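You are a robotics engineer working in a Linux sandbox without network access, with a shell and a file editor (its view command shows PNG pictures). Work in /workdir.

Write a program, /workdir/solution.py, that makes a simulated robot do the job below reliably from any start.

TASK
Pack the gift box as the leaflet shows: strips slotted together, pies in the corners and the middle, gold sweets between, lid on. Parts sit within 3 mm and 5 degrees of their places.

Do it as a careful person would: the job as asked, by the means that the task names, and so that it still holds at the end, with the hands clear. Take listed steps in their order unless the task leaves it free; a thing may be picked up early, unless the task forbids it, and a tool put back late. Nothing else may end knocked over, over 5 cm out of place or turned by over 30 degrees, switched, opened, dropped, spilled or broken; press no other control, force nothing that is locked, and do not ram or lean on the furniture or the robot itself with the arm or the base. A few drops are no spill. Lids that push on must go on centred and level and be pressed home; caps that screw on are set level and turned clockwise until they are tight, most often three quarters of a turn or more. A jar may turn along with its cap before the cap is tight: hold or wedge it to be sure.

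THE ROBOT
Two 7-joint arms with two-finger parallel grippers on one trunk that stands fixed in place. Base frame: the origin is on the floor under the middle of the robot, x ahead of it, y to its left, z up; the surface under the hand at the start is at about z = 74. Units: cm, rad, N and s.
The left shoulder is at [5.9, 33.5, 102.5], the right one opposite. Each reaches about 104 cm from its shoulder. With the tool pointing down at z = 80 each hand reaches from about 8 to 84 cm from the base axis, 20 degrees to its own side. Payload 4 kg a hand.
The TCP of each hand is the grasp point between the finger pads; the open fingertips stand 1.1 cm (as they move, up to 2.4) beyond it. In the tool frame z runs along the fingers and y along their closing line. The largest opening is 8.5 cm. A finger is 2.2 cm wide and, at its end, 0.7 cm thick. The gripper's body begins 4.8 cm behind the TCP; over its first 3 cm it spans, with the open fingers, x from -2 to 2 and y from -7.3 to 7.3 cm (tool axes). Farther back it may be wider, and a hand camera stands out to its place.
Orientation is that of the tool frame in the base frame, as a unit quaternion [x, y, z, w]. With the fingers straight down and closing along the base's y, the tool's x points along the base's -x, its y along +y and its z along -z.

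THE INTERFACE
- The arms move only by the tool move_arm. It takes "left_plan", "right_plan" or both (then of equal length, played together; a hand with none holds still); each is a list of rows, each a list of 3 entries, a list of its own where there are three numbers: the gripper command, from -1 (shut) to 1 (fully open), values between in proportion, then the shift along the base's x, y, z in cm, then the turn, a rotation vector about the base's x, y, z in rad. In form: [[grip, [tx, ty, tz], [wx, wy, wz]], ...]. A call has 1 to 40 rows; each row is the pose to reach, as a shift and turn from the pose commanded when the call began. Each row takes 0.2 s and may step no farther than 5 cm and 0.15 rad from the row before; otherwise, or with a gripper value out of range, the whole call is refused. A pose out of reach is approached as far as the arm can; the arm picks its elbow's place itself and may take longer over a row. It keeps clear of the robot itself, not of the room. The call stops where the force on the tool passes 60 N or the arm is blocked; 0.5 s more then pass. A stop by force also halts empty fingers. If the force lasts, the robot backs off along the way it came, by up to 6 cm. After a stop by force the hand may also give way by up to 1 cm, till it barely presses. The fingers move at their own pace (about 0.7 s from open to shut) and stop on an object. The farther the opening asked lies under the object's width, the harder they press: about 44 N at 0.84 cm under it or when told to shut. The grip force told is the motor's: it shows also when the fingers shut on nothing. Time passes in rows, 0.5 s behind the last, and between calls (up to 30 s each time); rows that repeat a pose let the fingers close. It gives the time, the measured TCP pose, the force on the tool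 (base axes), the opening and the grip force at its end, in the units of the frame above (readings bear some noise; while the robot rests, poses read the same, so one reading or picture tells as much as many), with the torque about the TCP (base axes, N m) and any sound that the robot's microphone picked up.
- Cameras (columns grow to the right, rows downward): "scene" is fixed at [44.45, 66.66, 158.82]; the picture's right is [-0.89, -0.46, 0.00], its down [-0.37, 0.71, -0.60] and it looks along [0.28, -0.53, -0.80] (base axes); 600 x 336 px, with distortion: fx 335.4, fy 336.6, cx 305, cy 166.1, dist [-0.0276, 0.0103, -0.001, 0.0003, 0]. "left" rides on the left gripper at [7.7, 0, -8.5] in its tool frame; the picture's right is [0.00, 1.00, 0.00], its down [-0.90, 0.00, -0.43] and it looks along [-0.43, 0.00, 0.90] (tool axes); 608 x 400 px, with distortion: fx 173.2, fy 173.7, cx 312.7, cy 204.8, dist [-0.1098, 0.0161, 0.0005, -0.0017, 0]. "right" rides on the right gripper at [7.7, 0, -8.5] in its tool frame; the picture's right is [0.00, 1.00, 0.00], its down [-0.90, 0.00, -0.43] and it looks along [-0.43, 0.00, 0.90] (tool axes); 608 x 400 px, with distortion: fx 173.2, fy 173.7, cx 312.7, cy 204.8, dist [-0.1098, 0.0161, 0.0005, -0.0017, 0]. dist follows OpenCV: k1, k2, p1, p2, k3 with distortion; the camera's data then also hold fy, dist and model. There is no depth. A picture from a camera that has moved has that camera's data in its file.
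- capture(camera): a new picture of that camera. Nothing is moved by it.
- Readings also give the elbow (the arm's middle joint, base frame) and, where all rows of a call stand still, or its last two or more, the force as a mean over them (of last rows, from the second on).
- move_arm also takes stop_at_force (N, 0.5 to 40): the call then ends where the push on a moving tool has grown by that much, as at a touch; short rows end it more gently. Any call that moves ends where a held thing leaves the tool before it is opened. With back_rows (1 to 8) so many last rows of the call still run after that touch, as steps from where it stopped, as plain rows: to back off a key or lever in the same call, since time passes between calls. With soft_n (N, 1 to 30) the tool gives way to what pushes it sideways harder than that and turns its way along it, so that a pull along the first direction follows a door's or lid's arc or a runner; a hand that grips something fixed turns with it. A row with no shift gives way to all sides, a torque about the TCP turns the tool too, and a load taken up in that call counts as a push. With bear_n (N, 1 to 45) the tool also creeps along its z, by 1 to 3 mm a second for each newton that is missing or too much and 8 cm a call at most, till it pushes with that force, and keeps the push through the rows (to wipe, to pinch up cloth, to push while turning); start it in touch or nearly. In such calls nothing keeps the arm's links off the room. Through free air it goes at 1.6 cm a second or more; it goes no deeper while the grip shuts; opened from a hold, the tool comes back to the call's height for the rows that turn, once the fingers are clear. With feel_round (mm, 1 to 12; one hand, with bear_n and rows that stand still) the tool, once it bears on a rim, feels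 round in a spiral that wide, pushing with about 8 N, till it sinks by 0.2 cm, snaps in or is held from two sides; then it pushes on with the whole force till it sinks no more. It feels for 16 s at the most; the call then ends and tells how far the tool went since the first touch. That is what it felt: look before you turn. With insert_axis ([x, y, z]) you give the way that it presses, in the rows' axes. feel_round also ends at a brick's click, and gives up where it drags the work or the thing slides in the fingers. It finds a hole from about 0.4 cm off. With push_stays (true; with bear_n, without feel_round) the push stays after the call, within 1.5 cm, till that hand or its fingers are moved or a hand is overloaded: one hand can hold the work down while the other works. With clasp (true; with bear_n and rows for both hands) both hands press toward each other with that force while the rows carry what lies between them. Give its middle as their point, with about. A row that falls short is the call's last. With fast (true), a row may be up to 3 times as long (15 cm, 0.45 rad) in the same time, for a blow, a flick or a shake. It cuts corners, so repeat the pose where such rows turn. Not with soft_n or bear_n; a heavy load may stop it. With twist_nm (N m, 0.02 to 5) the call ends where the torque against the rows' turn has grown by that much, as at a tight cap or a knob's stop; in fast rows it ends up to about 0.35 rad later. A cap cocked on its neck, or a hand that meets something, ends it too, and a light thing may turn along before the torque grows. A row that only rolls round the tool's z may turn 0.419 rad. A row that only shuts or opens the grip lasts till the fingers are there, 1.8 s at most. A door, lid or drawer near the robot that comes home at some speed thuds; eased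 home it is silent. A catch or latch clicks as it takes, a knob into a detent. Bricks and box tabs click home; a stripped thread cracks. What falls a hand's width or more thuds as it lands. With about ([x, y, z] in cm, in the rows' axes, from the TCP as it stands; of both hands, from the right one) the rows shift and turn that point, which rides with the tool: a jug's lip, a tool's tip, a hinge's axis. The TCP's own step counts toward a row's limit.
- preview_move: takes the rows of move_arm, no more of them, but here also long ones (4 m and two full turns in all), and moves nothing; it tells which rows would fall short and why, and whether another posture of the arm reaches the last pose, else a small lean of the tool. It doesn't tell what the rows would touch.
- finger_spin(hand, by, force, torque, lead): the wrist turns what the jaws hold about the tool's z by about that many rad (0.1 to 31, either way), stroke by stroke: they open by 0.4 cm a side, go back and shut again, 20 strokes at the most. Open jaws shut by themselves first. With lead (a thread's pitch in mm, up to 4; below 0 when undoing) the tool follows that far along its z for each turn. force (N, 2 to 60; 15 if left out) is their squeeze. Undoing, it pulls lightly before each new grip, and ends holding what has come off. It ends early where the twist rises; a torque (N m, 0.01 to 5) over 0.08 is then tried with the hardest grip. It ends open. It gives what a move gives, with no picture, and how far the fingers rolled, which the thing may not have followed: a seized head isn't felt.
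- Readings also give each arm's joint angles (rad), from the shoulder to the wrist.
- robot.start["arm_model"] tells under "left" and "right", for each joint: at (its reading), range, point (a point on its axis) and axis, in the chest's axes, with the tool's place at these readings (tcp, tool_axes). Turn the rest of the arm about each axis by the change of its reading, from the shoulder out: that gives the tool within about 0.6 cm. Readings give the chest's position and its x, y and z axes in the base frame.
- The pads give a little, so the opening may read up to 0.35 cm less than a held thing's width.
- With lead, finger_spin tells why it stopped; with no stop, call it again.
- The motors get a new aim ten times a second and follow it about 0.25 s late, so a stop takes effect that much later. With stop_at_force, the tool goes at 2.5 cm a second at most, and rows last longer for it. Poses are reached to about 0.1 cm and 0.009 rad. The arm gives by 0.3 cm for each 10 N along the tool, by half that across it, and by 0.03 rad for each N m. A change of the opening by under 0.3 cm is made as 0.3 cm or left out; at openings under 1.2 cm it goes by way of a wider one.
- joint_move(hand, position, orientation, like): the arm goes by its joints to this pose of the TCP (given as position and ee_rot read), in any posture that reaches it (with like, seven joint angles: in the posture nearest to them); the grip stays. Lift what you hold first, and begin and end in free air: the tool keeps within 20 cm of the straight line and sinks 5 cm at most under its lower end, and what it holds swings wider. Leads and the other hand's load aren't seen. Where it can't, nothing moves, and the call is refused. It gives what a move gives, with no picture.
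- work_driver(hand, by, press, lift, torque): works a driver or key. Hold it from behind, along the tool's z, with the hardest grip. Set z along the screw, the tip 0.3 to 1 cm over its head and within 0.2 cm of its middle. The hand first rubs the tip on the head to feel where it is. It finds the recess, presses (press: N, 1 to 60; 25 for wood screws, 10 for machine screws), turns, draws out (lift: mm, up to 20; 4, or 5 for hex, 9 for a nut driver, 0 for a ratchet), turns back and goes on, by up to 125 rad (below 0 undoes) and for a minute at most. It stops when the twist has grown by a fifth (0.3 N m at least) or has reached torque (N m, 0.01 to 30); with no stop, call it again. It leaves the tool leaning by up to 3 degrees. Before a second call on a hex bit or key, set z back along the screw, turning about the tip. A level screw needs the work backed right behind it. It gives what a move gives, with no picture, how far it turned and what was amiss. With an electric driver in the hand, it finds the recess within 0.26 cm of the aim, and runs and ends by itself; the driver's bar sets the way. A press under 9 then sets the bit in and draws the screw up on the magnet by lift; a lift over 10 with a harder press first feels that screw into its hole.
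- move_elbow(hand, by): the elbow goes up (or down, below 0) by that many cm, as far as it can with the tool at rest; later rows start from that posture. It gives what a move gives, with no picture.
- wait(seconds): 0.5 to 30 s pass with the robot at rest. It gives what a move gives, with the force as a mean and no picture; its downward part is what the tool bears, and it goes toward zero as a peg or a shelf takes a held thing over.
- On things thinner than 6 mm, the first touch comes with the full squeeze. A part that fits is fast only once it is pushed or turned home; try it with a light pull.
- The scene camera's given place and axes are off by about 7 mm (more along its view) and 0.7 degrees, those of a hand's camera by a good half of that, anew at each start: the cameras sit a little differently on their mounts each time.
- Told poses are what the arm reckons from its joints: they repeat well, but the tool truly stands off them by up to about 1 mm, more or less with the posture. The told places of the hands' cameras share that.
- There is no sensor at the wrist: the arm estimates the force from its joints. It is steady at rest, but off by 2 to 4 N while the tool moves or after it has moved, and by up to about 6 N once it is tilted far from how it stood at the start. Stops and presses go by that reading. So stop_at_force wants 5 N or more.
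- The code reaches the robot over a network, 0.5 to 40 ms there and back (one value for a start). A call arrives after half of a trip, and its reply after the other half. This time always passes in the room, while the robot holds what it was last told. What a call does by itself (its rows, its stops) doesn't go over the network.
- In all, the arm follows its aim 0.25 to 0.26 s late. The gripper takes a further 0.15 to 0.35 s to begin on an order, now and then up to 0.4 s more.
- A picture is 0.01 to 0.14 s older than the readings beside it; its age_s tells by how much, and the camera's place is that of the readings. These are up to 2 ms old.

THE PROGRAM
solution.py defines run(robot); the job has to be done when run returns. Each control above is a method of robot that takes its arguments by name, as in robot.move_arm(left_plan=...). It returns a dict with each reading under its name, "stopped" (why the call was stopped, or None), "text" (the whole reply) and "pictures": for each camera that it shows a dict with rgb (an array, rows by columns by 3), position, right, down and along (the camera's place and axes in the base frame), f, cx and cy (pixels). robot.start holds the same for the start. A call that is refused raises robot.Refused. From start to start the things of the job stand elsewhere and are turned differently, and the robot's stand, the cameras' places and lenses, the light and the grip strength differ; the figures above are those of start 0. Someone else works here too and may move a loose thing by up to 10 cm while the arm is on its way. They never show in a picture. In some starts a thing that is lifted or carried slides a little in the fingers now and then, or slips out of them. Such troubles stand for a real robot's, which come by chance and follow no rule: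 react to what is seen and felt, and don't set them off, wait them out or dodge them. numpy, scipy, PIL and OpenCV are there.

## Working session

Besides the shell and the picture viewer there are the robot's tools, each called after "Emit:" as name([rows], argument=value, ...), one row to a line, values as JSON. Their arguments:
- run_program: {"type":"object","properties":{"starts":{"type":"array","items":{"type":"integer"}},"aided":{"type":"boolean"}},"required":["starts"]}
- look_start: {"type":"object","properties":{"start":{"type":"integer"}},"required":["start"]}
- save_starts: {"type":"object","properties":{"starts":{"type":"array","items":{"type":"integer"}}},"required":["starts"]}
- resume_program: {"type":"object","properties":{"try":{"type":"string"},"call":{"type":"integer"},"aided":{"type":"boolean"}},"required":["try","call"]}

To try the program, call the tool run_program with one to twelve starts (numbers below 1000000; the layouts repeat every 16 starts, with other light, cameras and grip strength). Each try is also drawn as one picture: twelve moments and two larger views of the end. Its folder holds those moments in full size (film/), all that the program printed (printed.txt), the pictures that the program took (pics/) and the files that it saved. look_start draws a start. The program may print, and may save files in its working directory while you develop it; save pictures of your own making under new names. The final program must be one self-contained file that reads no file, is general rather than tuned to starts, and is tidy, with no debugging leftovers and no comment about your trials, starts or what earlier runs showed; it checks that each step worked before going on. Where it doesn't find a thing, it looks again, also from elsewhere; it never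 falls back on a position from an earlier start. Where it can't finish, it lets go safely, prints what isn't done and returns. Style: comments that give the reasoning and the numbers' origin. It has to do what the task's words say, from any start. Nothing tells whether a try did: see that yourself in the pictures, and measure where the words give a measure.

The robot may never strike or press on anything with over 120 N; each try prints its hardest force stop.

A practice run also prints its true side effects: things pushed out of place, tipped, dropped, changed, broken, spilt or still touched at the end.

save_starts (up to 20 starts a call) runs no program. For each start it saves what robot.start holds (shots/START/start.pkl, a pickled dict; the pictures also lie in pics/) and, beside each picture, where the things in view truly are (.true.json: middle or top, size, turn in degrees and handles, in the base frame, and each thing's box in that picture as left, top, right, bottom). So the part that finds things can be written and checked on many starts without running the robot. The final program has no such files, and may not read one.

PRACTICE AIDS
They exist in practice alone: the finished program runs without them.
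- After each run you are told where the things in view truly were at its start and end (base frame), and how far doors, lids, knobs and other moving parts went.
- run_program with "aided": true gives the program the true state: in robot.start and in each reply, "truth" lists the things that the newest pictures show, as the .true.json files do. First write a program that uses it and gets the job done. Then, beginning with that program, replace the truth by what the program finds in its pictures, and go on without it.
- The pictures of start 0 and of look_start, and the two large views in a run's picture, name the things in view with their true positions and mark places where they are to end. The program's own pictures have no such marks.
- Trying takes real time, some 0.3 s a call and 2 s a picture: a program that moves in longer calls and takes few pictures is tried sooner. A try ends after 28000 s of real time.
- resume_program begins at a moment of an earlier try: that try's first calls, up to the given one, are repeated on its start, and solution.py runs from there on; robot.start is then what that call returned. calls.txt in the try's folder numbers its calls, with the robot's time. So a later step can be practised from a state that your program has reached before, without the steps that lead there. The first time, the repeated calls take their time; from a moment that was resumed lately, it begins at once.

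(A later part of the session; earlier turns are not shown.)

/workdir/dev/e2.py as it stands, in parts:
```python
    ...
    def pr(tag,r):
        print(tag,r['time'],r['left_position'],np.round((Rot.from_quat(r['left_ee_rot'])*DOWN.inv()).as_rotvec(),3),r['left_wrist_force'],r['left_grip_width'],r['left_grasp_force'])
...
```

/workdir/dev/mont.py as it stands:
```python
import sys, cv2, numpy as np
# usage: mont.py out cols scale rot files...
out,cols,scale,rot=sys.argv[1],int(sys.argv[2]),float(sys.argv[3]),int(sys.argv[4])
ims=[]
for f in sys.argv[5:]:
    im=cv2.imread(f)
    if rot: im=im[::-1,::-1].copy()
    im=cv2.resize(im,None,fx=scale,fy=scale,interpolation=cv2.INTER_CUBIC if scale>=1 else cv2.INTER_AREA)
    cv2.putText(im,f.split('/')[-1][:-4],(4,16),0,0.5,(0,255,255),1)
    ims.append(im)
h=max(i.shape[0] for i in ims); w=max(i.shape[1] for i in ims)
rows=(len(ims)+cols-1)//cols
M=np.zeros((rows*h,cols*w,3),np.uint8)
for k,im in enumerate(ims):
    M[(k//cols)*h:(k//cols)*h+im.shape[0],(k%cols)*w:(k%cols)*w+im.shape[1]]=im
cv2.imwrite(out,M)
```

Emit:
run_program(starts=[1], aided=true)

```text
start 1: the program ran to its end; ended at 110 s after 112 calls; force stops 0; side effects: none; picture: runs/004_start1/film.png
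truly, at the start (base frame, cm): wooden gift box middle [59.3, -2.4, 76.1], turned -93.0 degrees; slotted card strip middle [50.3, 20.2, 75.7], turned -99.0 degrees; slotted card strip middle [53.8, 19.6, 75.7], turned -99.0 degrees; slotted card strip middle [57.4, 19.1, 75.7], turned -99.0 degrees; slotted card strip middle [61.0, 18.5, 75.7], turned -99.0 degrees; little pie middle [53.3, -24.4, 76.2], turned -84.0 degrees; foil wrapped sweet middle [61.9, -38.0, 76.1], turned -47.0 degrees; little pie middle [54.0, -31.6, 76.2], turned -10.0 degrees; foil wrapped sweet middle [67.6, -23.0, 76.1], turned 27.0 degrees; little pie middle [54.7, -38.7, 76.2], turned 64.0 degrees; foil wrapped sweet middle [68.3, -30.1, 76.1], turned 101.0 degrees; little pie middle [60.5, -23.7, 76.2], turned 138.0 degrees; foil wrapped sweet middle [69.1, -37.3, 76.1], turned 175.0 degrees; little pie middle [61.2, -30.9, 76.2], turned -148.0 degrees; gift box lid middle [78.0, 23.9, 75.5], turned -120.0 degrees; slate board middle [61.2, -30.9, 74.4], turned -84.0 degrees
truly, at the end (base frame, cm): wooden gift box middle [59.3, -2.4, 76.1], turned -93.0 degrees; slotted card strip middle [50.3, 20.2, 75.7], turned -99.0 degrees; slotted card strip middle [53.8, 19.6, 75.7], turned -99.0 degrees; slotted card strip middle [57.4, 19.1, 75.7], turned -99.0 degrees; slotted card strip middle [61.0, 18.5, 75.7], turned -99.0 degrees; foil wrapped sweet middle [67.6, -23.0, 76.1], turned 27.0 degrees; foil wrapped sweet middle [68.3, -30.1, 76.1], turned 101.0 degrees; little pie middle [60.5, -23.7, 76.2], turned 138.0 degrees; foil wrapped sweet middle [69.1, -37.3, 76.1], turned 175.0 degrees; little pie middle [61.2, -30.9, 76.2], turned -148.0 degrees; gift box lid middle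 [78.0, 23.9, 75.5], turned -120.0 degrees; slate board middle [61.2, -30.9, 74.4], turned -84.0 degrees; packing leaflet middle [88.2, -16.5, 87.3], turned -95.0 degrees; strip rest middle [55.6, 19.3, 74.7], turned -99.0 degrees
[ 0.02  0.19 -0.16] [0.002 0.002 0.006] None [-1.1, -1.3, 0.7] 0.0 [] 77.7
go left [74.19 -3.2  79.  ] -> [69.2  -2.68 84.14] err [-4.99  0.52  5.14] [-0.006 -0.004 -0.006] None [-1.4, -0.7, -0.4] 0.0 [] 79.7
go left [76.63 -0.53 79.65] -> [76.55 -0.63 79.7 ] err [-0.08 -0.1   0.05] [ 0.001 -0.001  0.002] None [-2.3, -0.6, -0.5] 0.0 [] 81.1
go left [77.35 -0.59 81.94] -> [77.45 -0.43 81.92] err [ 0.1   0.16 -0.02] [0.001 0.002 0.004] None [-0.2, -0.4, -1.6] 0.0 [] 82.5
go left [74.45 -0.4  83.43] -> [74.45 -0.45 83.51] err [ 0.   -0.05  0.08] [ 0.    -0.004 -0.   ] None [-0.7, 0.3, -0.9] 0.0 [] 83.6
go left [64.  -2.4 92. ] -> [63.97 -2.39 91.89] err [-0.03  0.01 -0.11] [-0.006  0.004 -0.002] None [-1.3, 0.9, -1.1] 8.52 [] 85.7
go left [53.31 19.21 89.43] -> [53.33 19.25 89.48] err [0.02 0.04 0.05] [ 0.002 -0.001  0.006] None [-0.1, -0.8, -1.3] 8.52 [] 88.2
go left [55.31 19.21 80.43] -> [55.25 19.15 80.4 ] err [-0.06 -0.06 -0.03] [ 0.002 -0.001 -0.005] None [-0.8, 0.6, -2.4] 8.52 [] 89.5
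go left [56.24 21.92 81.43] -> [56.27 21.99 81.47] err [0.03 0.07 0.04] [0.    0.003 0.006] None [-0.7, 0.6, -2.1] 8.52 [] 90.5
go left [56.24 13.22 81.43] -> [56.25 13.09 81.41] err [ 0.01 -0.13 -0.02] [-0.001  0.001  0.003] None [-0.3, 0.3, -1.3] 8.52 [] 91.7
go left [64.85 29.31 93.43] -> [64.87 29.37 93.46] err [0.02 0.06 0.03] [ 0.001 -0.003 -0.005] None [-1.4, 0.6, -0.6] 8.52 [] 93.6
go left [71.85 28.31 82.43] -> [71.83 28.4  82.48] err [-0.02  0.09  0.05] [-0.    -0.003 -0.003] None [-1.4, 0.9, -1.6] 8.52 [] 95.7
go left [73.71 30.39 81.42] -> [73.68 30.29 81.39] err [-0.03 -0.1  -0.03] [-0.003  0.008  0.002] None [-0.5, 0.9, -1.0] 8.52 [] 96.4
go left [ 60  24 100] -> [60.05 24.04 99.92] err [ 0.05  0.04 -0.08] [ 0.    -0.004 -0.004] None [-2.1, -0.6, 0.0] 8.52 [] 99.9
go right [ 55.38 -31.6   93.43] -> [ 55.43 -31.62  93.45] err [ 0.05 -0.02  0.02] [ 0.006  0.007 -0.003] None [-2.5, 0.9, -2.1] 8.52 [] 104.0
go right [ 57.38 -31.6   81.43] -> [ 57.38 -31.56  81.48] err [0.   0.04 0.05] [ 0.004 -0.003  0.002] None [-3.0, 0.8, -0.4] 8.52 [] 106.0
go right [ 59.21 -31.6   81.92] -> [ 59.13 -31.52  81.95] err [-0.08  0.08  0.03] [-0.005 -0.002  0.004] None [-3.2, 1.2, -0.3] 8.52 [] 106.9
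go right [ 59.38 -31.6   89.43] -> [ 59.46 -31.62  89.44] err [ 0.08 -0.02  0.01] [ 0.001 -0.    -0.002] None [-2.1, 1.0, -2.4] 8.52 [] 107.9
go right [ 74.46 -30.6   83.43] -> [ 74.36 -30.64  83.36] err [-0.1  -0.04 -0.07] [ 0.003 -0.001 -0.001] None [-1.8, 1.9, -1.6] 8.52 [] 110.2
```

```bash
cd /workdir; head -72 runs/004_start1/printed.txt | cut -c1-200; ls runs/004_start1/pics/*.png | tr '\n' ' ' | sed 's#runs/004_start1/pics/##g'
```

```text
go right [ 45 -38 105] -> [ 44.95 -38.05 105.02] err [-0.05 -0.05  0.02] [-0.002 -0.006  0.004] None [0.1, 0.5, -0.5] 8.52 [] 0.9
go left [66.  -2.4 84. ] -> [65.96 -2.44 83.95] err [-0.04 -0.04 -0.05] [0.    0.004 0.   ] None [-1.3, 0.2, -0.2] 8.52 [] 3.3
wait 4.3 [65.95, -2.42, 83.98] [0. 0. 0.] [-1.0, -0.2, -1.4] 8.52 0.1
wait 5.3 [65.95, -2.42, 83.97] [0. 0. 0.] [-1.0, -0.2, -1.3] 8.52 0.0
wait 6.4 [65.95, -2.42, 83.97] [0. 0. 0.] [-0.9, -0.2, -1.2] 8.52 0.0
zero 7.1 [65.95, -2.42, 83.97] [0. 0. 0.] [-0.9, -0.1, -1.2] 8.52 0.0
zero 7.8 [65.95, -2.42, 83.97] [0. 0. 0.] [-1.0, -0.2, -1.3] 8.52 0.0
zero 8.6 [65.95, -2.42, 83.97] [0. 0. 0.] [-1.0, -0.2, -1.3] 8.52 0.1
zero 9.3 [65.95, -2.42, 83.97] [0. 0. 0.] [-0.9, -0.2, -1.4] 8.52 0.1
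+.02x 10.0 [65.95, -2.42, 83.97] [0. 0. 0.] [-0.9, -0.2, -1.3] 8.52 0.2
+.02x 10.7 [65.95, -2.42, 83.97] [0. 0. 0.] [-0.9, -0.1, -1.3] 8.52 0.1
+.02x 11.5 [66.08, -2.38, 84.01] [0. 0. 0.] [-1.4, 0.2, -0.3] 8.52 0.0
+.02x 12.2 [66.03, -2.41, 83.99] [0. 0. 0.] [-1.2, -0.3, -1.4] 8.52 0.1
+.02x 12.9 [66.03, -2.41, 84.01] [0. 0. 0.] [-1.3, -0.4, -1.4] 8.52 0.0
+.02x 13.7 [66.03, -2.41, 84.0] [0. 0. 0.] [-1.3, -0.3, -1.3] 8.52 0.2
+.1y 14.4 [66.11, -2.3, 84.01] [0. 0. 0.] [-1.6, -0.8, 0.8] 8.52 0.1
+.1y 15.1 [66.09, -2.19, 84.0] [0. 0. 0.] [-1.4, -0.7, 0.6] 8.52 0.0
+.1y 15.8 [66.05, -2.08, 84.01] [0. 0. 0.] [-1.6, -0.9, 0.1] 8.52 0.0
+.1y 16.6 [66.16, -1.96, 84.04] [0. 0. 0.] [-1.6, 0.3, 0.5] 8.52 0.0
+.1y 17.3 [66.11, -1.95, 84.01] [0. 0. 0.] [-1.4, -0.2, 0.5] 8.52 0.1
+.1y 18.0 [66.09, -1.88, 84.02] [0. 0. 0.] [-1.8, -0.4, 0.2] 8.52 0.0
-.1y 18.8 [66.09, -1.88, 84.03] [0. 0. 0.] [-1.9, -0.3, 0.2] 8.52 0.0
-.1y 19.5 [66.12, -1.99, 84.03] [0. 0. 0.] [-1.3, 0.3, -0.2] 8.52 0.1
-.1y 20.2 [66.09, -2.14, 84.02] [0. 0. 0.] [-1.0, 0.2, -0.5] 8.52 0.0
-.1y 20.9 [66.12, -2.24, 84.05] [0. 0. 0.] [-1.6, 0.6, -0.1] 8.52 0.1
-.1y 21.7 [66.13, -2.32, 84.0] [0. 0. 0.] [-1.5, 0.7, -0.3] 8.52 0.0
-.1y 22.4 [66.06, -2.47, 84.01] [0. 0. 0.] [-2.6, 0.4, -0.7] 8.52 0.0
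-.5z 23.1 [66.02, -2.41, 83.48] [0. 0. 0.] [-2.0, 0.0, -1.0] 8.52 0.0
-.5z 23.8 [66.06, -2.38, 82.98] [0.    0.002 0.   ] [0.0, 0.7, 0.8] 8.52 0.0
-.5z 24.6 [66.07, -2.41, 82.5] [0. 0. 0.] [-0.4, -0.2, 0.4] 8.52 0.1
-.5z 25.3 [66.09, -2.43, 81.94] [0.    0.    0.002] [-1.3, 0.2, 0.1] 8.52 0.0
-.5z 26.0 [66.1, -2.41, 81.5] [0. 0. 0.] [-2.7, -0.9, 0.0] 8.52 0.1
-.5z 26.8 [66.1, -2.47, 81.0] [0. 0. 0.] [-2.7, 0.3, -0.8] 8.52 0.1
+.003 rz 27.5 [66.09, -2.47, 81.02] [0. 0. 0.] [-2.6, 0.2, -0.8] 8.52 0.1
+.003 rz 28.2 [66.09, -2.48, 81.02] [0.    0.    0.008] [-2.7, 1.2, -0.3] 8.52 0.0
+.003 rz 28.9 [66.09, -2.47, 81.03] [0.    0.    0.008] [-2.6, 0.9, -0.6] 8.52 0.0
+.003 rz 29.7 [66.09, -2.48, 81.03] [0.    0.    0.008] [-2.6, 0.9, -0.5] 8.52 0.0
up 3 w/ hold 31.4 [66.09, -2.41, 84.01] [0.    0.    0.008] [-0.8, -0.7, -0.9] 8.52 0.0
wait 32.9 [66.09, -2.4, 84.01] [0.    0.    0.008] [-0.7, -0.6, -0.9] 8.52 0.1
wait 34.5 [66.09, -2.41, 84.01] [0.    0.    0.008] [-0.8, -0.7, -0.9] 8.52 0.1
wait 36.0 [66.09, -2.41, 84.01] [0.    0.    0.008] [-0.8, -0.6, -0.9] 8.52 0.0
hold 38.5 [66.09, -2.41, 84.01] [0.    0.    0.008] [-0.8, -0.7, -1.0] 8.52 0.1
grip 0.5 39.6 [66.09, -2.4, 84.01] [0.    0.    0.008] [-0.8, -0.6, -1.0] 6.45 0.1
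grip 0 40.8 [66.09, -2.41, 84.01] [0.    0.    0.008] [-0.9, -0.7, -1.0] 4.23 0.1
grip -0.1 42.0 [66.09, -2.41, 84.01] [0.    0.    0.008] [-0.8, -0.6, -0.9] 3.84 0.0
grip -0.12 42.8 [66.09, -2.41, 84.01] [0.    0.    0.008] [-0.8, -0.6, -1.0] 3.84 0.1
grip -0.2 43.9 [66.09, -2.41, 84.01] [0.    0.    0.008] [-0.8, -0.7, -0.9] 3.45 0.2
grip -0.5 45.0 [66.09, -2.4, 84.01] [0.    0.    0.008] [-0.8, -0.6, -1.0] 2.13 0.0
grip -0.8 46.2 [66.09, -2.4, 84.01] [0.    0.    0.008] [-0.9, -0.6, -0.9] 0.84 0.0
grip -1 47.3 [66.09, -2.41, 84.01] [0.    0.    0.008] [-0.8, -0.7, -1.0] 0.0 21.5
grip -0.8 48.5 [66.09, -2.4, 84.01] [0.    0.    0.008] [-0.9, -0.7, -1.0] 0.81 0.1
grip -0.5 49.6 [66.09, -2.41, 84.01] [0.    0.    0.008] [-0.8, -0.7, -1.0] 2.07 0.0
grip 0 50.8 [66.09, -2.41, 84.01] [0.    0.    0.008] [-0.8, -0.7, -0.9] 4.29 0.0
grip 1 52.1 [66.09, -2.41, 84.01] [0.    0.    0.008] [-1.0, -0.7, -0.8] 8.52 0.1
go left [66.  -2.4 84. ] -> [66.02 -2.45 84.03] err [ 0.02 -0.05  0.03] [0.    0.    0.008] None [-1.0, 0.4, -0.4] 8.52 [] 52.8
go left [67.  -2.4 92. ] -> [66.94 -2.39 91.95] err [-0.06  0.01 -0.05] [-0.002  0.     0.   ] None [-1.8, -0.6, -0.6] 8.52 [] 54.1
go left [60.  -2.4 84. ] -> [60.1  -2.38 84.17] err [0.1  0.02 0.17] [ 0.001 -0.005 -0.004] None [-2.4, 0.7, 0.0] 8.52 [] 56.3
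go left [72.  -2.4 88. ] -> [67.29 -2.35 86.39] err [-4.71  0.05 -1.61] [-0.001 -0.309 -0.004] None [-2.6, -0.5, -0.2] 8.52 [] 58.5
go left [64.   2.4 84. ] -> [63.94  2.39 83.93] err [-0.06 -0.01 -0.07] [0.    0.004 0.003] None [-3.0, 0.1, -0.8] 8.52 [] 60.8
go left [59.3  4.6 84. ] -> [59.33  4.57 83.99] err [ 0.03 -0.03 -0.01] [-0.    -0.006 -0.001] None [-2.1, 0.3, -1.0] 8.52 [] 62.7
go left [59.3  0.  84. ] -> [5.926e+01 1.000e-02 8.403e+01] err [-0.04  0.01  0.03] [-0.002  0.008  0.004] None [-2.6, 0.3, -0.8] 8.52 [] 64.0
go left [64 -7 84] -> [64.05 -7.   84.03] err [0.05 0.   0.03] [-0.004 -0.    -0.   ] None [-1.8, -0.6, -0.1] 8.52 [] 70.3
go left [59.3 -9.  84. ] -> [63.77 -7.13 84.03] err [4.47 1.87 0.03] [-0.004  0.001  0.761] None [-1.4, -0.2, 0.3] 8.52 [] 71.4
go left [66.  -2.4 85. ] -> [65.07 -4.04 84.62] err [-0.93 -1.64 -0.38] [-0.127  0.047 -0.302] None [-2.2, -0.1, -0.3] 8.52 [] 73.4
go left [66.  -2.4 85. ] -> [65.94 -2.5  85.08] err [-0.06 -0.1   0.08] [-0.001 -0.003 -0.004] None [-0.7, 1.0, 0.0] 8.52 [] 75.3
go left [64.  -2.4 90. ] -> [64.02 -2.21 89.84] err [ 0.02  0.19 -0.16] [0.002 0.002 0.006] None [-1.1, -1.3, 0.7] 0.0 [] 77.7
go left [74.19 -3.2  79.  ] -> [69.2  -2.68 84.14] err [-4.99  0.52  5.14] [-0.006 -0.004 -0.006] None [-1.4, -0.7, -0.4] 0.0 [] 79.7
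go left [76.63 -0.53 79.65] -> [76.55 -0.63 79.7 ] err [-0.08 -0.1   0.05] [ 0.001 -0.001  0.002] None [-2.3, -0.6, -0.5] 0.0 [] 81.1
go left [77.35 -0.59 81.94] -> [77.45 -0.43 81.92] err [ 0.1   0.16 -0.02] [0.001 0.002 0.004] None [-0.2, -0.4, -1.6] 0.0 [] 82.5
go left [74.45 -0.4  83.43] -> [74.45 -0.45 83.51] err [ 0.   -0.05  0.08] [ 0.    -0.004 -0.   ] None [-0.7, 0.3, -0.9] 0.0 [] 83.6
go left [64.  -2.4 92. ] -> [63.97 -2.39 91.89] err [-0.03  0.01 -0.11] [-0.006  0.004 -0.002] None [-1.3, 0.9, -1.1] 8.52 [] 85.7
go left [53.31 19.21 89.43] -> [53.33 19.25 89.48] err [0.02 0.04 0.05] [ 0.002 -0.001  0.006] None [-0.1, -0.8, -1.3] 8.52 [] 88.2
000_left.png 000_right.png 000_scene.png 052_left.png 058_left.png 061_left.png 065_left.png 067_left.png 070_left.png 072_left.png 075_left.png 077_left.png 079_left.png 082_left.png 084_left.png 087_left.png 089_left.png 091_left.png 093_left.png 097_left.png 100_left.png 102_left.png 104_left.png 109_left.png 111_left.png 113_left.png 117_left.png 119_left.png 125_right.png 127_right.png 130_right.png 
```

```bash
cd /workdir; P=runs/004_start1/pics; python3 dev/mont.py /tmp/a.png 2 1.4 1 $P/100_left.png $P/104_left.png $P/111_left.png $P/119_left.png $P/127_right.png $P/130_right.png
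```

```text
(no output)
```

View /tmp/a.png

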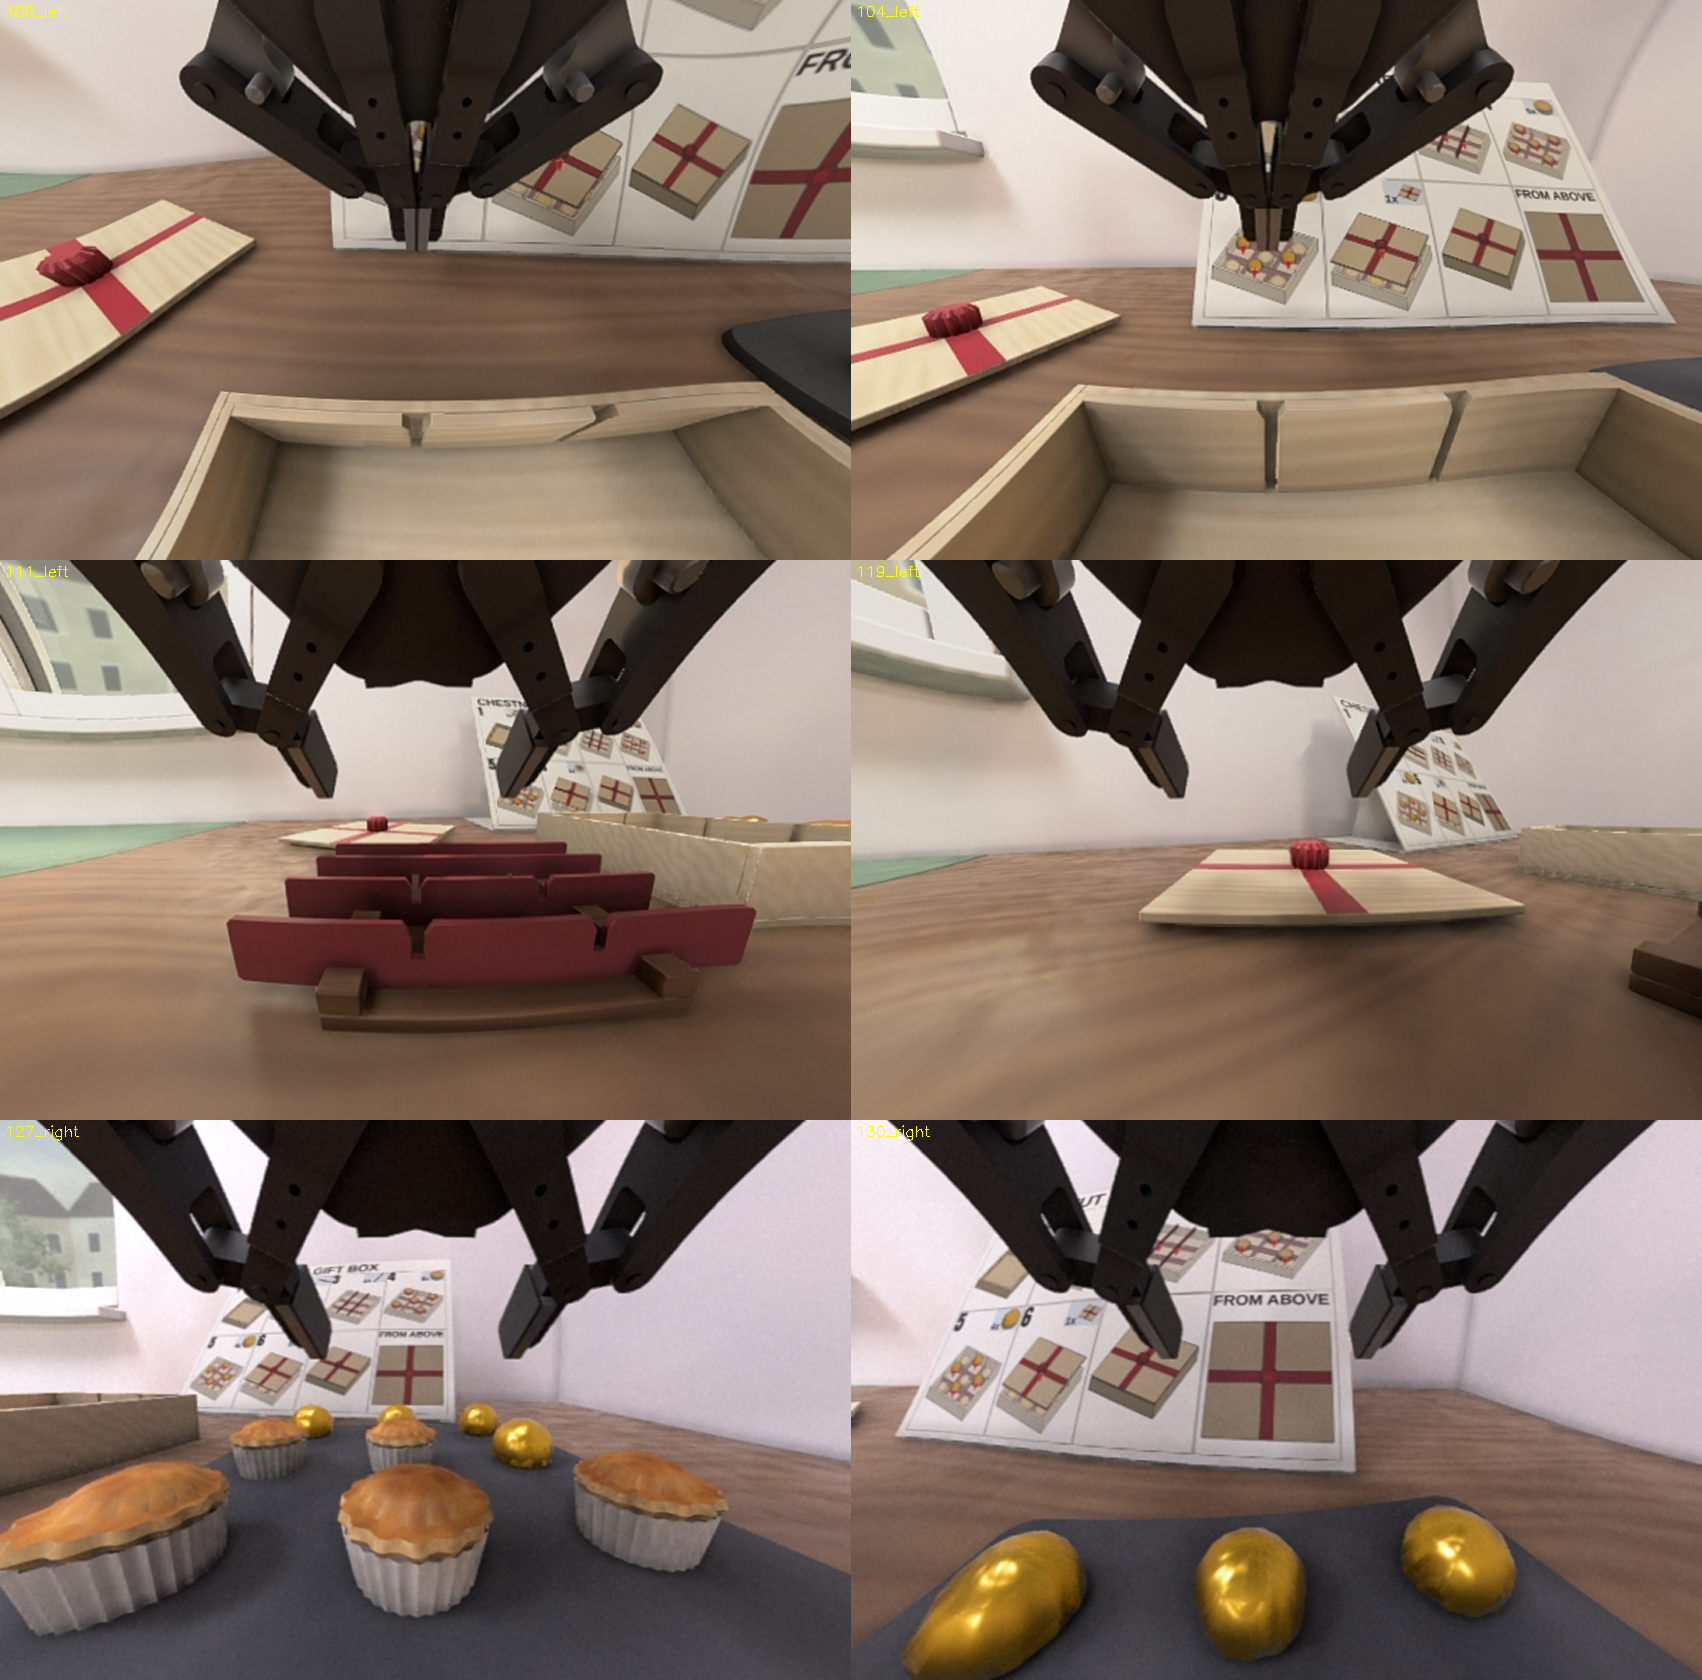

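```bash
cd /workdir; cat > dev/vis.py <<'EOF'
import numpy as np, cv2, pickle
from scipy.spatial.transform import Rotation as Rot
from scipy.optimize import least_squares
from scipy.ndimage import map_coordinates
class View:
    def __init__(s,p,delta=None):
        s.rgb=p['rgb']; s.p0=np.array(p['position'],float)
        M=np.array([p['right'],p['down'],p['along']],float).T
        u,_,vt=np.linalg.svd(M); s.R0=u@vt
        s.f=np.array([p['f'],p.get('fy',p['f'])]); s.c=np.array([p['cx'],p['cy']],float); s.dist=np.array(p['dist'],float)
        s.set(np.zeros(6) if delta is None else delta)
        s.img=s.rgb.astype(np.float32)
    def set(s,d):
        s.p=s.p0+s.R0@d[:3]; s.R=s.R0@Rot.from_rotvec(d[3:6]).as_matrix()
        s.ex=d[6:] if len(d)>6 else np.zeros(3)
    def project(s,P):
        q=(np.asarray(P,float)-s.p)@s.R
        z=np.maximum(q[...,2],1e-3); x=q[...,0]/z; y=q[...,1]/z
        k1,k2,p1,p2,k3=s.dist; r2=x*x+y*y
        g=1+r2*(k1+r2*(k2+r2*k3))
        xd=x*g+2*p1*x*y+p2*(r2+2*x*x); yd=y*g+p1*(r2+2*y*y)+2*p2*x*y
        return np.stack([xd,yd],-1)*s.f*(1+s.ex[0])+s.c+s.ex[1:3]
    def sample(s,uv,img=None):
        img=s.img if img is None else img
        sh=uv.shape[:-1]
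        m=uv.reshape(-1,sh[-1],2).astype(np.float32)
        o=cv2.remap(img,m[...,0],m[...,1],cv2.INTER_CUBIC,borderValue=0)
        return o.reshape(sh+img.shape[2:])
    def rect(s,o,ex,ey,xr,yr,res):
        X,Y=np.meshgrid(np.arange(xr[0],xr[1],res),np.arange(yr[1],yr[0],-res))
        P=np.array(o)+X[...,None]*np.array(ex)+Y[...,None]*np.array(ey)
        return np.clip(s.sample(s.project(P)),0,255).astype(np.uint8)
def rz(a): return Rot.from_euler('z',a).as_matrix()
def load(run):
    return [(t,c,r['pictures'][c],r) for t,c,r in pickle.load(open(f'runs/{run}/shots.pkl','rb'))]
EOF
cat > dev/cal1.py <<'EOF'
import sys; sys.path.insert(0,'dev')
from vis import *
S=load('004_start1')
V=[View(p) for t,c,p,r in S if t=='box']+[View(p) for t,c,p,r in load('003_start1') if t=='box']
def pts(x):
    t=np.linspace(-8.3,8.3,40); out=[];tan=[];nor=[]
    for k in range(4):
        R=rz(k*np.pi/2+x[2])
        out.append(np.c_[np.full_like(t,x[4]),t,0*t]@R.T+[x[0],x[1],x[3]]); nor.append(np.tile(R[:,0],(len(t),1))); tan.append(np.tile(R[:,1],(len(t),1)))
    return np.vstack(out),np.vstack(tan),np.vstack(nor)
x=np.r_[59.3,-2.4,np.radians(-93),78.2,9.0,np.zeros(9)]
for it,w in enumerate([10,6,3,2,2]):
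    obs=[]
    for v in V:
        v.set(x[5:]); P,T,N=pts(x); uv=v.project(P); t=v.project(P+0.01*T)-uv; t/=np.linalg.norm(t,axis=1)[:,None]
        n=np.c_[t[:,1],-t[:,0]]; n*=np.sign(((v.project(P+0.01*N)-uv)*n).sum(1))[:,None]
        ss=np.arange(-w,w+.01,0.25); pr=v.sample(uv[:,None]+ss[None,:,None]*n[:,None])[...,1]
        g=-(pr[:,4:]-pr[:,:-4]); i=g.argmax(1); ii=np.clip(i,1,g.shape[1]-2); a=np.arange(len(i))
        d=0.5*(g[a,ii-1]-g[a,ii+1])/(g[a,ii-1]-2*g[a,ii]+g[a,ii+1]-1e-6)
        off=ss[2:-2][ii]+0.25*d
        ok=(g[a,i]>15)&(i==ii)&(((v.p-P)*N).sum(1)<0)&(uv[:,0]>10)&(uv[:,0]<598)&(uv[:,1]>10)&(uv[:,1]<390)&(pr.min(1)>55)
        obs.append((ok,uv+off[:,None]*n,n))
    def res(y,free):
        z=x.copy(); z[free]=y; P,T,N=pts(z); r=[]
        for v,(ok,q,n) in zip(V,obs):
            v.set(z[5:]); r.append(((v.project(P[ok])-q[ok])*n[ok]).sum(1))
        return np.concatenate(r)
    free=[0,1,2,3,5,6,7,8,9,10]
    o=least_squares(res,x[free],args=(free,),loss='soft_l1',f_scale=0.3); x[free]=o.x
    print(w,len(o.fun),np.sqrt(np.mean(o.fun**2)),np.median(abs(o.fun)),x.round(4),np.degrees(x[2]))
pickle.dump(x,open('/tmp/x1.pkl','wb'))
for free in ([0,1,2,3,4,5,6,7,8,9,10],[0,1,2,3,5,6,7,8,9,10,12,13],list(range(14))):
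    o=least_squares(res,x[free],args=(free,),loss='soft_l1',f_scale=0.3); z=x.copy(); z[free]=o.x
    print(free,np.sqrt(np.mean(o.fun**2)),np.median(abs(o.fun)),z.round(4),np.degrees(z[2]))
# per-view box pose with fixed calibration
for v,(ok,q,n) in zip(V,obs):
    v.set(x[5:])
    def r1(y):
        z=x.copy(); z[:4]=y; P,T,N=pts(z); return ((v.project(P[ok])-q[ok])*n[ok]).sum(1)
    o=least_squares(r1,x[:4],loss='soft_l1',f_scale=0.3)
    print(v.p0,ok.sum(),(o.x-x[:4]).round(3),np.median(abs(o.fun)).round(3))
EOF
python3 dev/cal1.py
```

```text
10 1694 0.31234036105756807 0.16814752876347033 [ 5.93381e+01 -2.44410e+00 -1.62750e+00  7.80721e+01  9.00000e+00
  1.21800e-01  3.95800e-01 -5.40800e-01  2.00000e-04  3.40000e-03
  5.00000e-03  0.00000e+00  0.00000e+00  0.00000e+00] -93.24622955978059
6 1876 0.3137322557147927 0.1717841677473454 [ 5.93369e+01 -2.44490e+00 -1.62680e+00  7.80747e+01  9.00000e+00
  1.27400e-01  3.87900e-01 -5.48300e-01 -1.00000e-04  3.30000e-03
  4.40000e-03  0.00000e+00  0.00000e+00  0.00000e+00] -93.20949991011092
3 1906 0.2516407672837847 0.1657136095314099 [ 5.93368e+01 -2.44480e+00 -1.62680e+00  7.80746e+01  9.00000e+00
  1.29300e-01  3.87400e-01 -5.48200e-01 -1.00000e-04  3.20000e-03
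  4.30000e-03  0.00000e+00  0.00000e+00  0.00000e+00] -93.207296666174
2 1910 0.24997287510842453 0.16602982009746114 [ 5.93369e+01 -2.44470e+00 -1.62680e+00  7.80752e+01  9.00000e+00
  1.30400e-01  3.88300e-01 -5.48500e-01 -1.00000e-04  3.20000e-03
  4.30000e-03  0.00000e+00  0.00000e+00  0.00000e+00] -93.20613617446078
2 1909 0.2485652852603608 0.16784838121843987 [ 5.93367e+01 -2.44460e+00 -1.62670e+00  7.80752e+01  9.00000e+00
  1.30300e-01  3.88200e-01 -5.48600e-01 -1.00000e-04  3.20000e-03
  4.30000e-03  0.00000e+00  0.00000e+00  0.00000e+00] -93.20549202495864
[0, 1, 2, 3, 4, 5, 6, 7, 8, 9, 10] 0.2482411708545682 0.16816850303351855 [ 5.93367e+01 -2.44470e+00 -1.62680e+00  7.80762e+01  8.99640e+00
  1.29800e-01  3.87500e-01 -5.43400e-01 -1.00000e-04  3.20000e-03
  4.30000e-03  0.00000e+00  0.00000e+00  0.00000e+00] -93.20592488507624
[0, 1, 2, 3, 5, 6, 7, 8, 9, 10, 12, 13] 0.24171799048831225 0.15780749076633127 [ 5.93373e+01 -2.44470e+00 -1.62690e+00  7.80829e+01  9.00000e+00
  1.31900e-01  3.65500e-01 -5.40500e-01  2.30000e-03  2.30000e-03
  4.40000e-03  0.00000e+00 -1.58000e-01 -7.11500e-01] -93.21627385299998
[0, 1, 2, 3, 4, 5, 6, 7, 8, 9, 10, 11, 12, 13] 0.24196881769761877 0.15414960192395774 [ 5.93373e+01 -2.44470e+00 -1.62690e+00  7.80868e+01  9.00140e+00
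  1.31200e-01  3.65000e-01 -5.30600e-01  2.50000e-03  2.40000e-03
  4.40000e-03 -9.00000e-04 -1.43700e-01 -7.74500e-01] -93.21631740345019
[58.19 -2.46 92.4 ] 130 [ 0.012  0.001 -0.     0.021] 0.096
[ 59.15  -2.32 100.31] 160 [ 0.011  0.007 -0.    -0.018] 0.11
[49.44 -2.33 88.36] 114 [-0.021  0.003 -0.001 -0.017] 0.081
[59.81 -2.27 95.06] 160 [ 0.011  0.005  0.    -0.01 ] 0.107
[58.45 -3.16 92.36] 136 [-0.011 -0.029  0.001  0.031] 0.066
[59.23 -3.23 92.41] 123 [ 0.017  0.007 -0.     0.019] 0.101
[ 59.29 -10.19  89.23] 108 [-0.025  0.033 -0.    -0.007] 0.094
[58.57 -1.42 92.38] 136 [ 0.007 -0.002  0.    -0.005] 0.096
[58.4  -1.39 92.36] 137 [ 0.005  0.013 -0.    -0.   ] 0.093
[57.27 -3.47 93.02] 151 [-0.026 -0.019 -0.    -0.01 ] 0.11
[58.11  0.46 92.89] 134 [ 0.009 -0.007  0.    -0.001] 0.128
[ 52.26  -1.93 100.41] 160 [-0.008  0.021  0.001 -0.005] 0.131
[58.21 -2.37 92.3 ] 127 [-0.008 -0.015 -0.001 -0.001] 0.111
[51.13 -2.35 90.45] 133 [0.008 0.017 0.003 0.004] 0.103
```

```bash
cd /workdir; cat > dev/meas1.py <<'EOF'
import sys; sys.path.insert(0,'dev')
from vis import *
x=pickle.load(open('/tmp/x1.pkl','rb'))
S=load('004_start1')
def grid(im,xr,yr,res,step=0.1):
    im=im.copy()
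    for X in np.arange(np.ceil(xr[0]/step)*step,xr[1],step):
        u=int(round((X-xr[0])/res)); big=abs(X/0.5-round(X/0.5))<1e-6
        cv2.line(im,(u,0),(u,12 if big else 5),(0,0,255),1)
        if big:
            cv2.putText(im,'%.1f'%X,(u-12,24),0,0.4,(0,0,255),1)
    for Y in np.arange(np.ceil(yr[0]/step)*step,yr[1],step):
        v=int(round((yr[1]-Y)/res)); big=abs(Y/0.5-round(Y/0.5))<1e-6
        cv2.line(im,(0,v),(12 if big else 5,v),(0,0,255),1)
        if big: cv2.putText(im,'%.1f'%Y,(14,v+4),0,0.4,(0,0,255),1)
    for X in np.arange(np.ceil(xr[0]/.5)*.5,xr[1],.5):
        for Y in np.arange(np.ceil(yr[0]/.5)*.5,yr[1],.5):
            cv2.circle(im,(int(round((X-xr[0])/res)),int(round((yr[1]-Y)/res))),1,(0,255,255),-1)
    return im
if __name__=='__main__':
    G=[View(p,x[5:]) for t,c,p,r in S if t=='groove']
    R=rz(x[2]); ex,ey=R[:,0],R[:,1]; c=np.array([x[0],x[1],x[3]])
    out=[]
    res=0.008
    xr,yr=(-4.4,-1.2),(7.2,9.8)
    a=[grid(G[k].rect(c,ex,ey,xr,yr,res),xr,yr,res) for k in (1,2,3)]
    xr,yr=(-4.4,-1.2),(-4.3,0.5)
    b=[grid(G[k].rect(c+8.25*ey,ex,[0,0,1],xr,yr,res),xr,yr,res) for k in (2,3)]
    T=[View(p,x[5:]) for t,c,p,r in S if t=='strip']
    Rs=rz(np.radians(-99.2)); cs=np.array([50.3,20.2,75.6])-0.15*Rs[:,1]
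    xr,yr=(-9.2,-1.0),(-1.6,1.6)
    s=grid(T[1].rect(cs,Rs[:,0],[0,0,1],xr,yr,res),xr,yr,res)
    M=np.zeros((1400,1250,3),np.uint8)
    for k,i in enumerate(a): M[:i.shape[0],k*410:k*410+i.shape[1]]=i
    for k,i in enumerate(b): M[340:340+i.shape[0],k*410:k*410+i.shape[1]]=i
    M[950:950+s.shape[0],:s.shape[1]]=s
    cv2.imwrite('/tmp/a.png',M[...,::-1])
EOF
python3 dev/meas1.py
```

```text
(no output)
```

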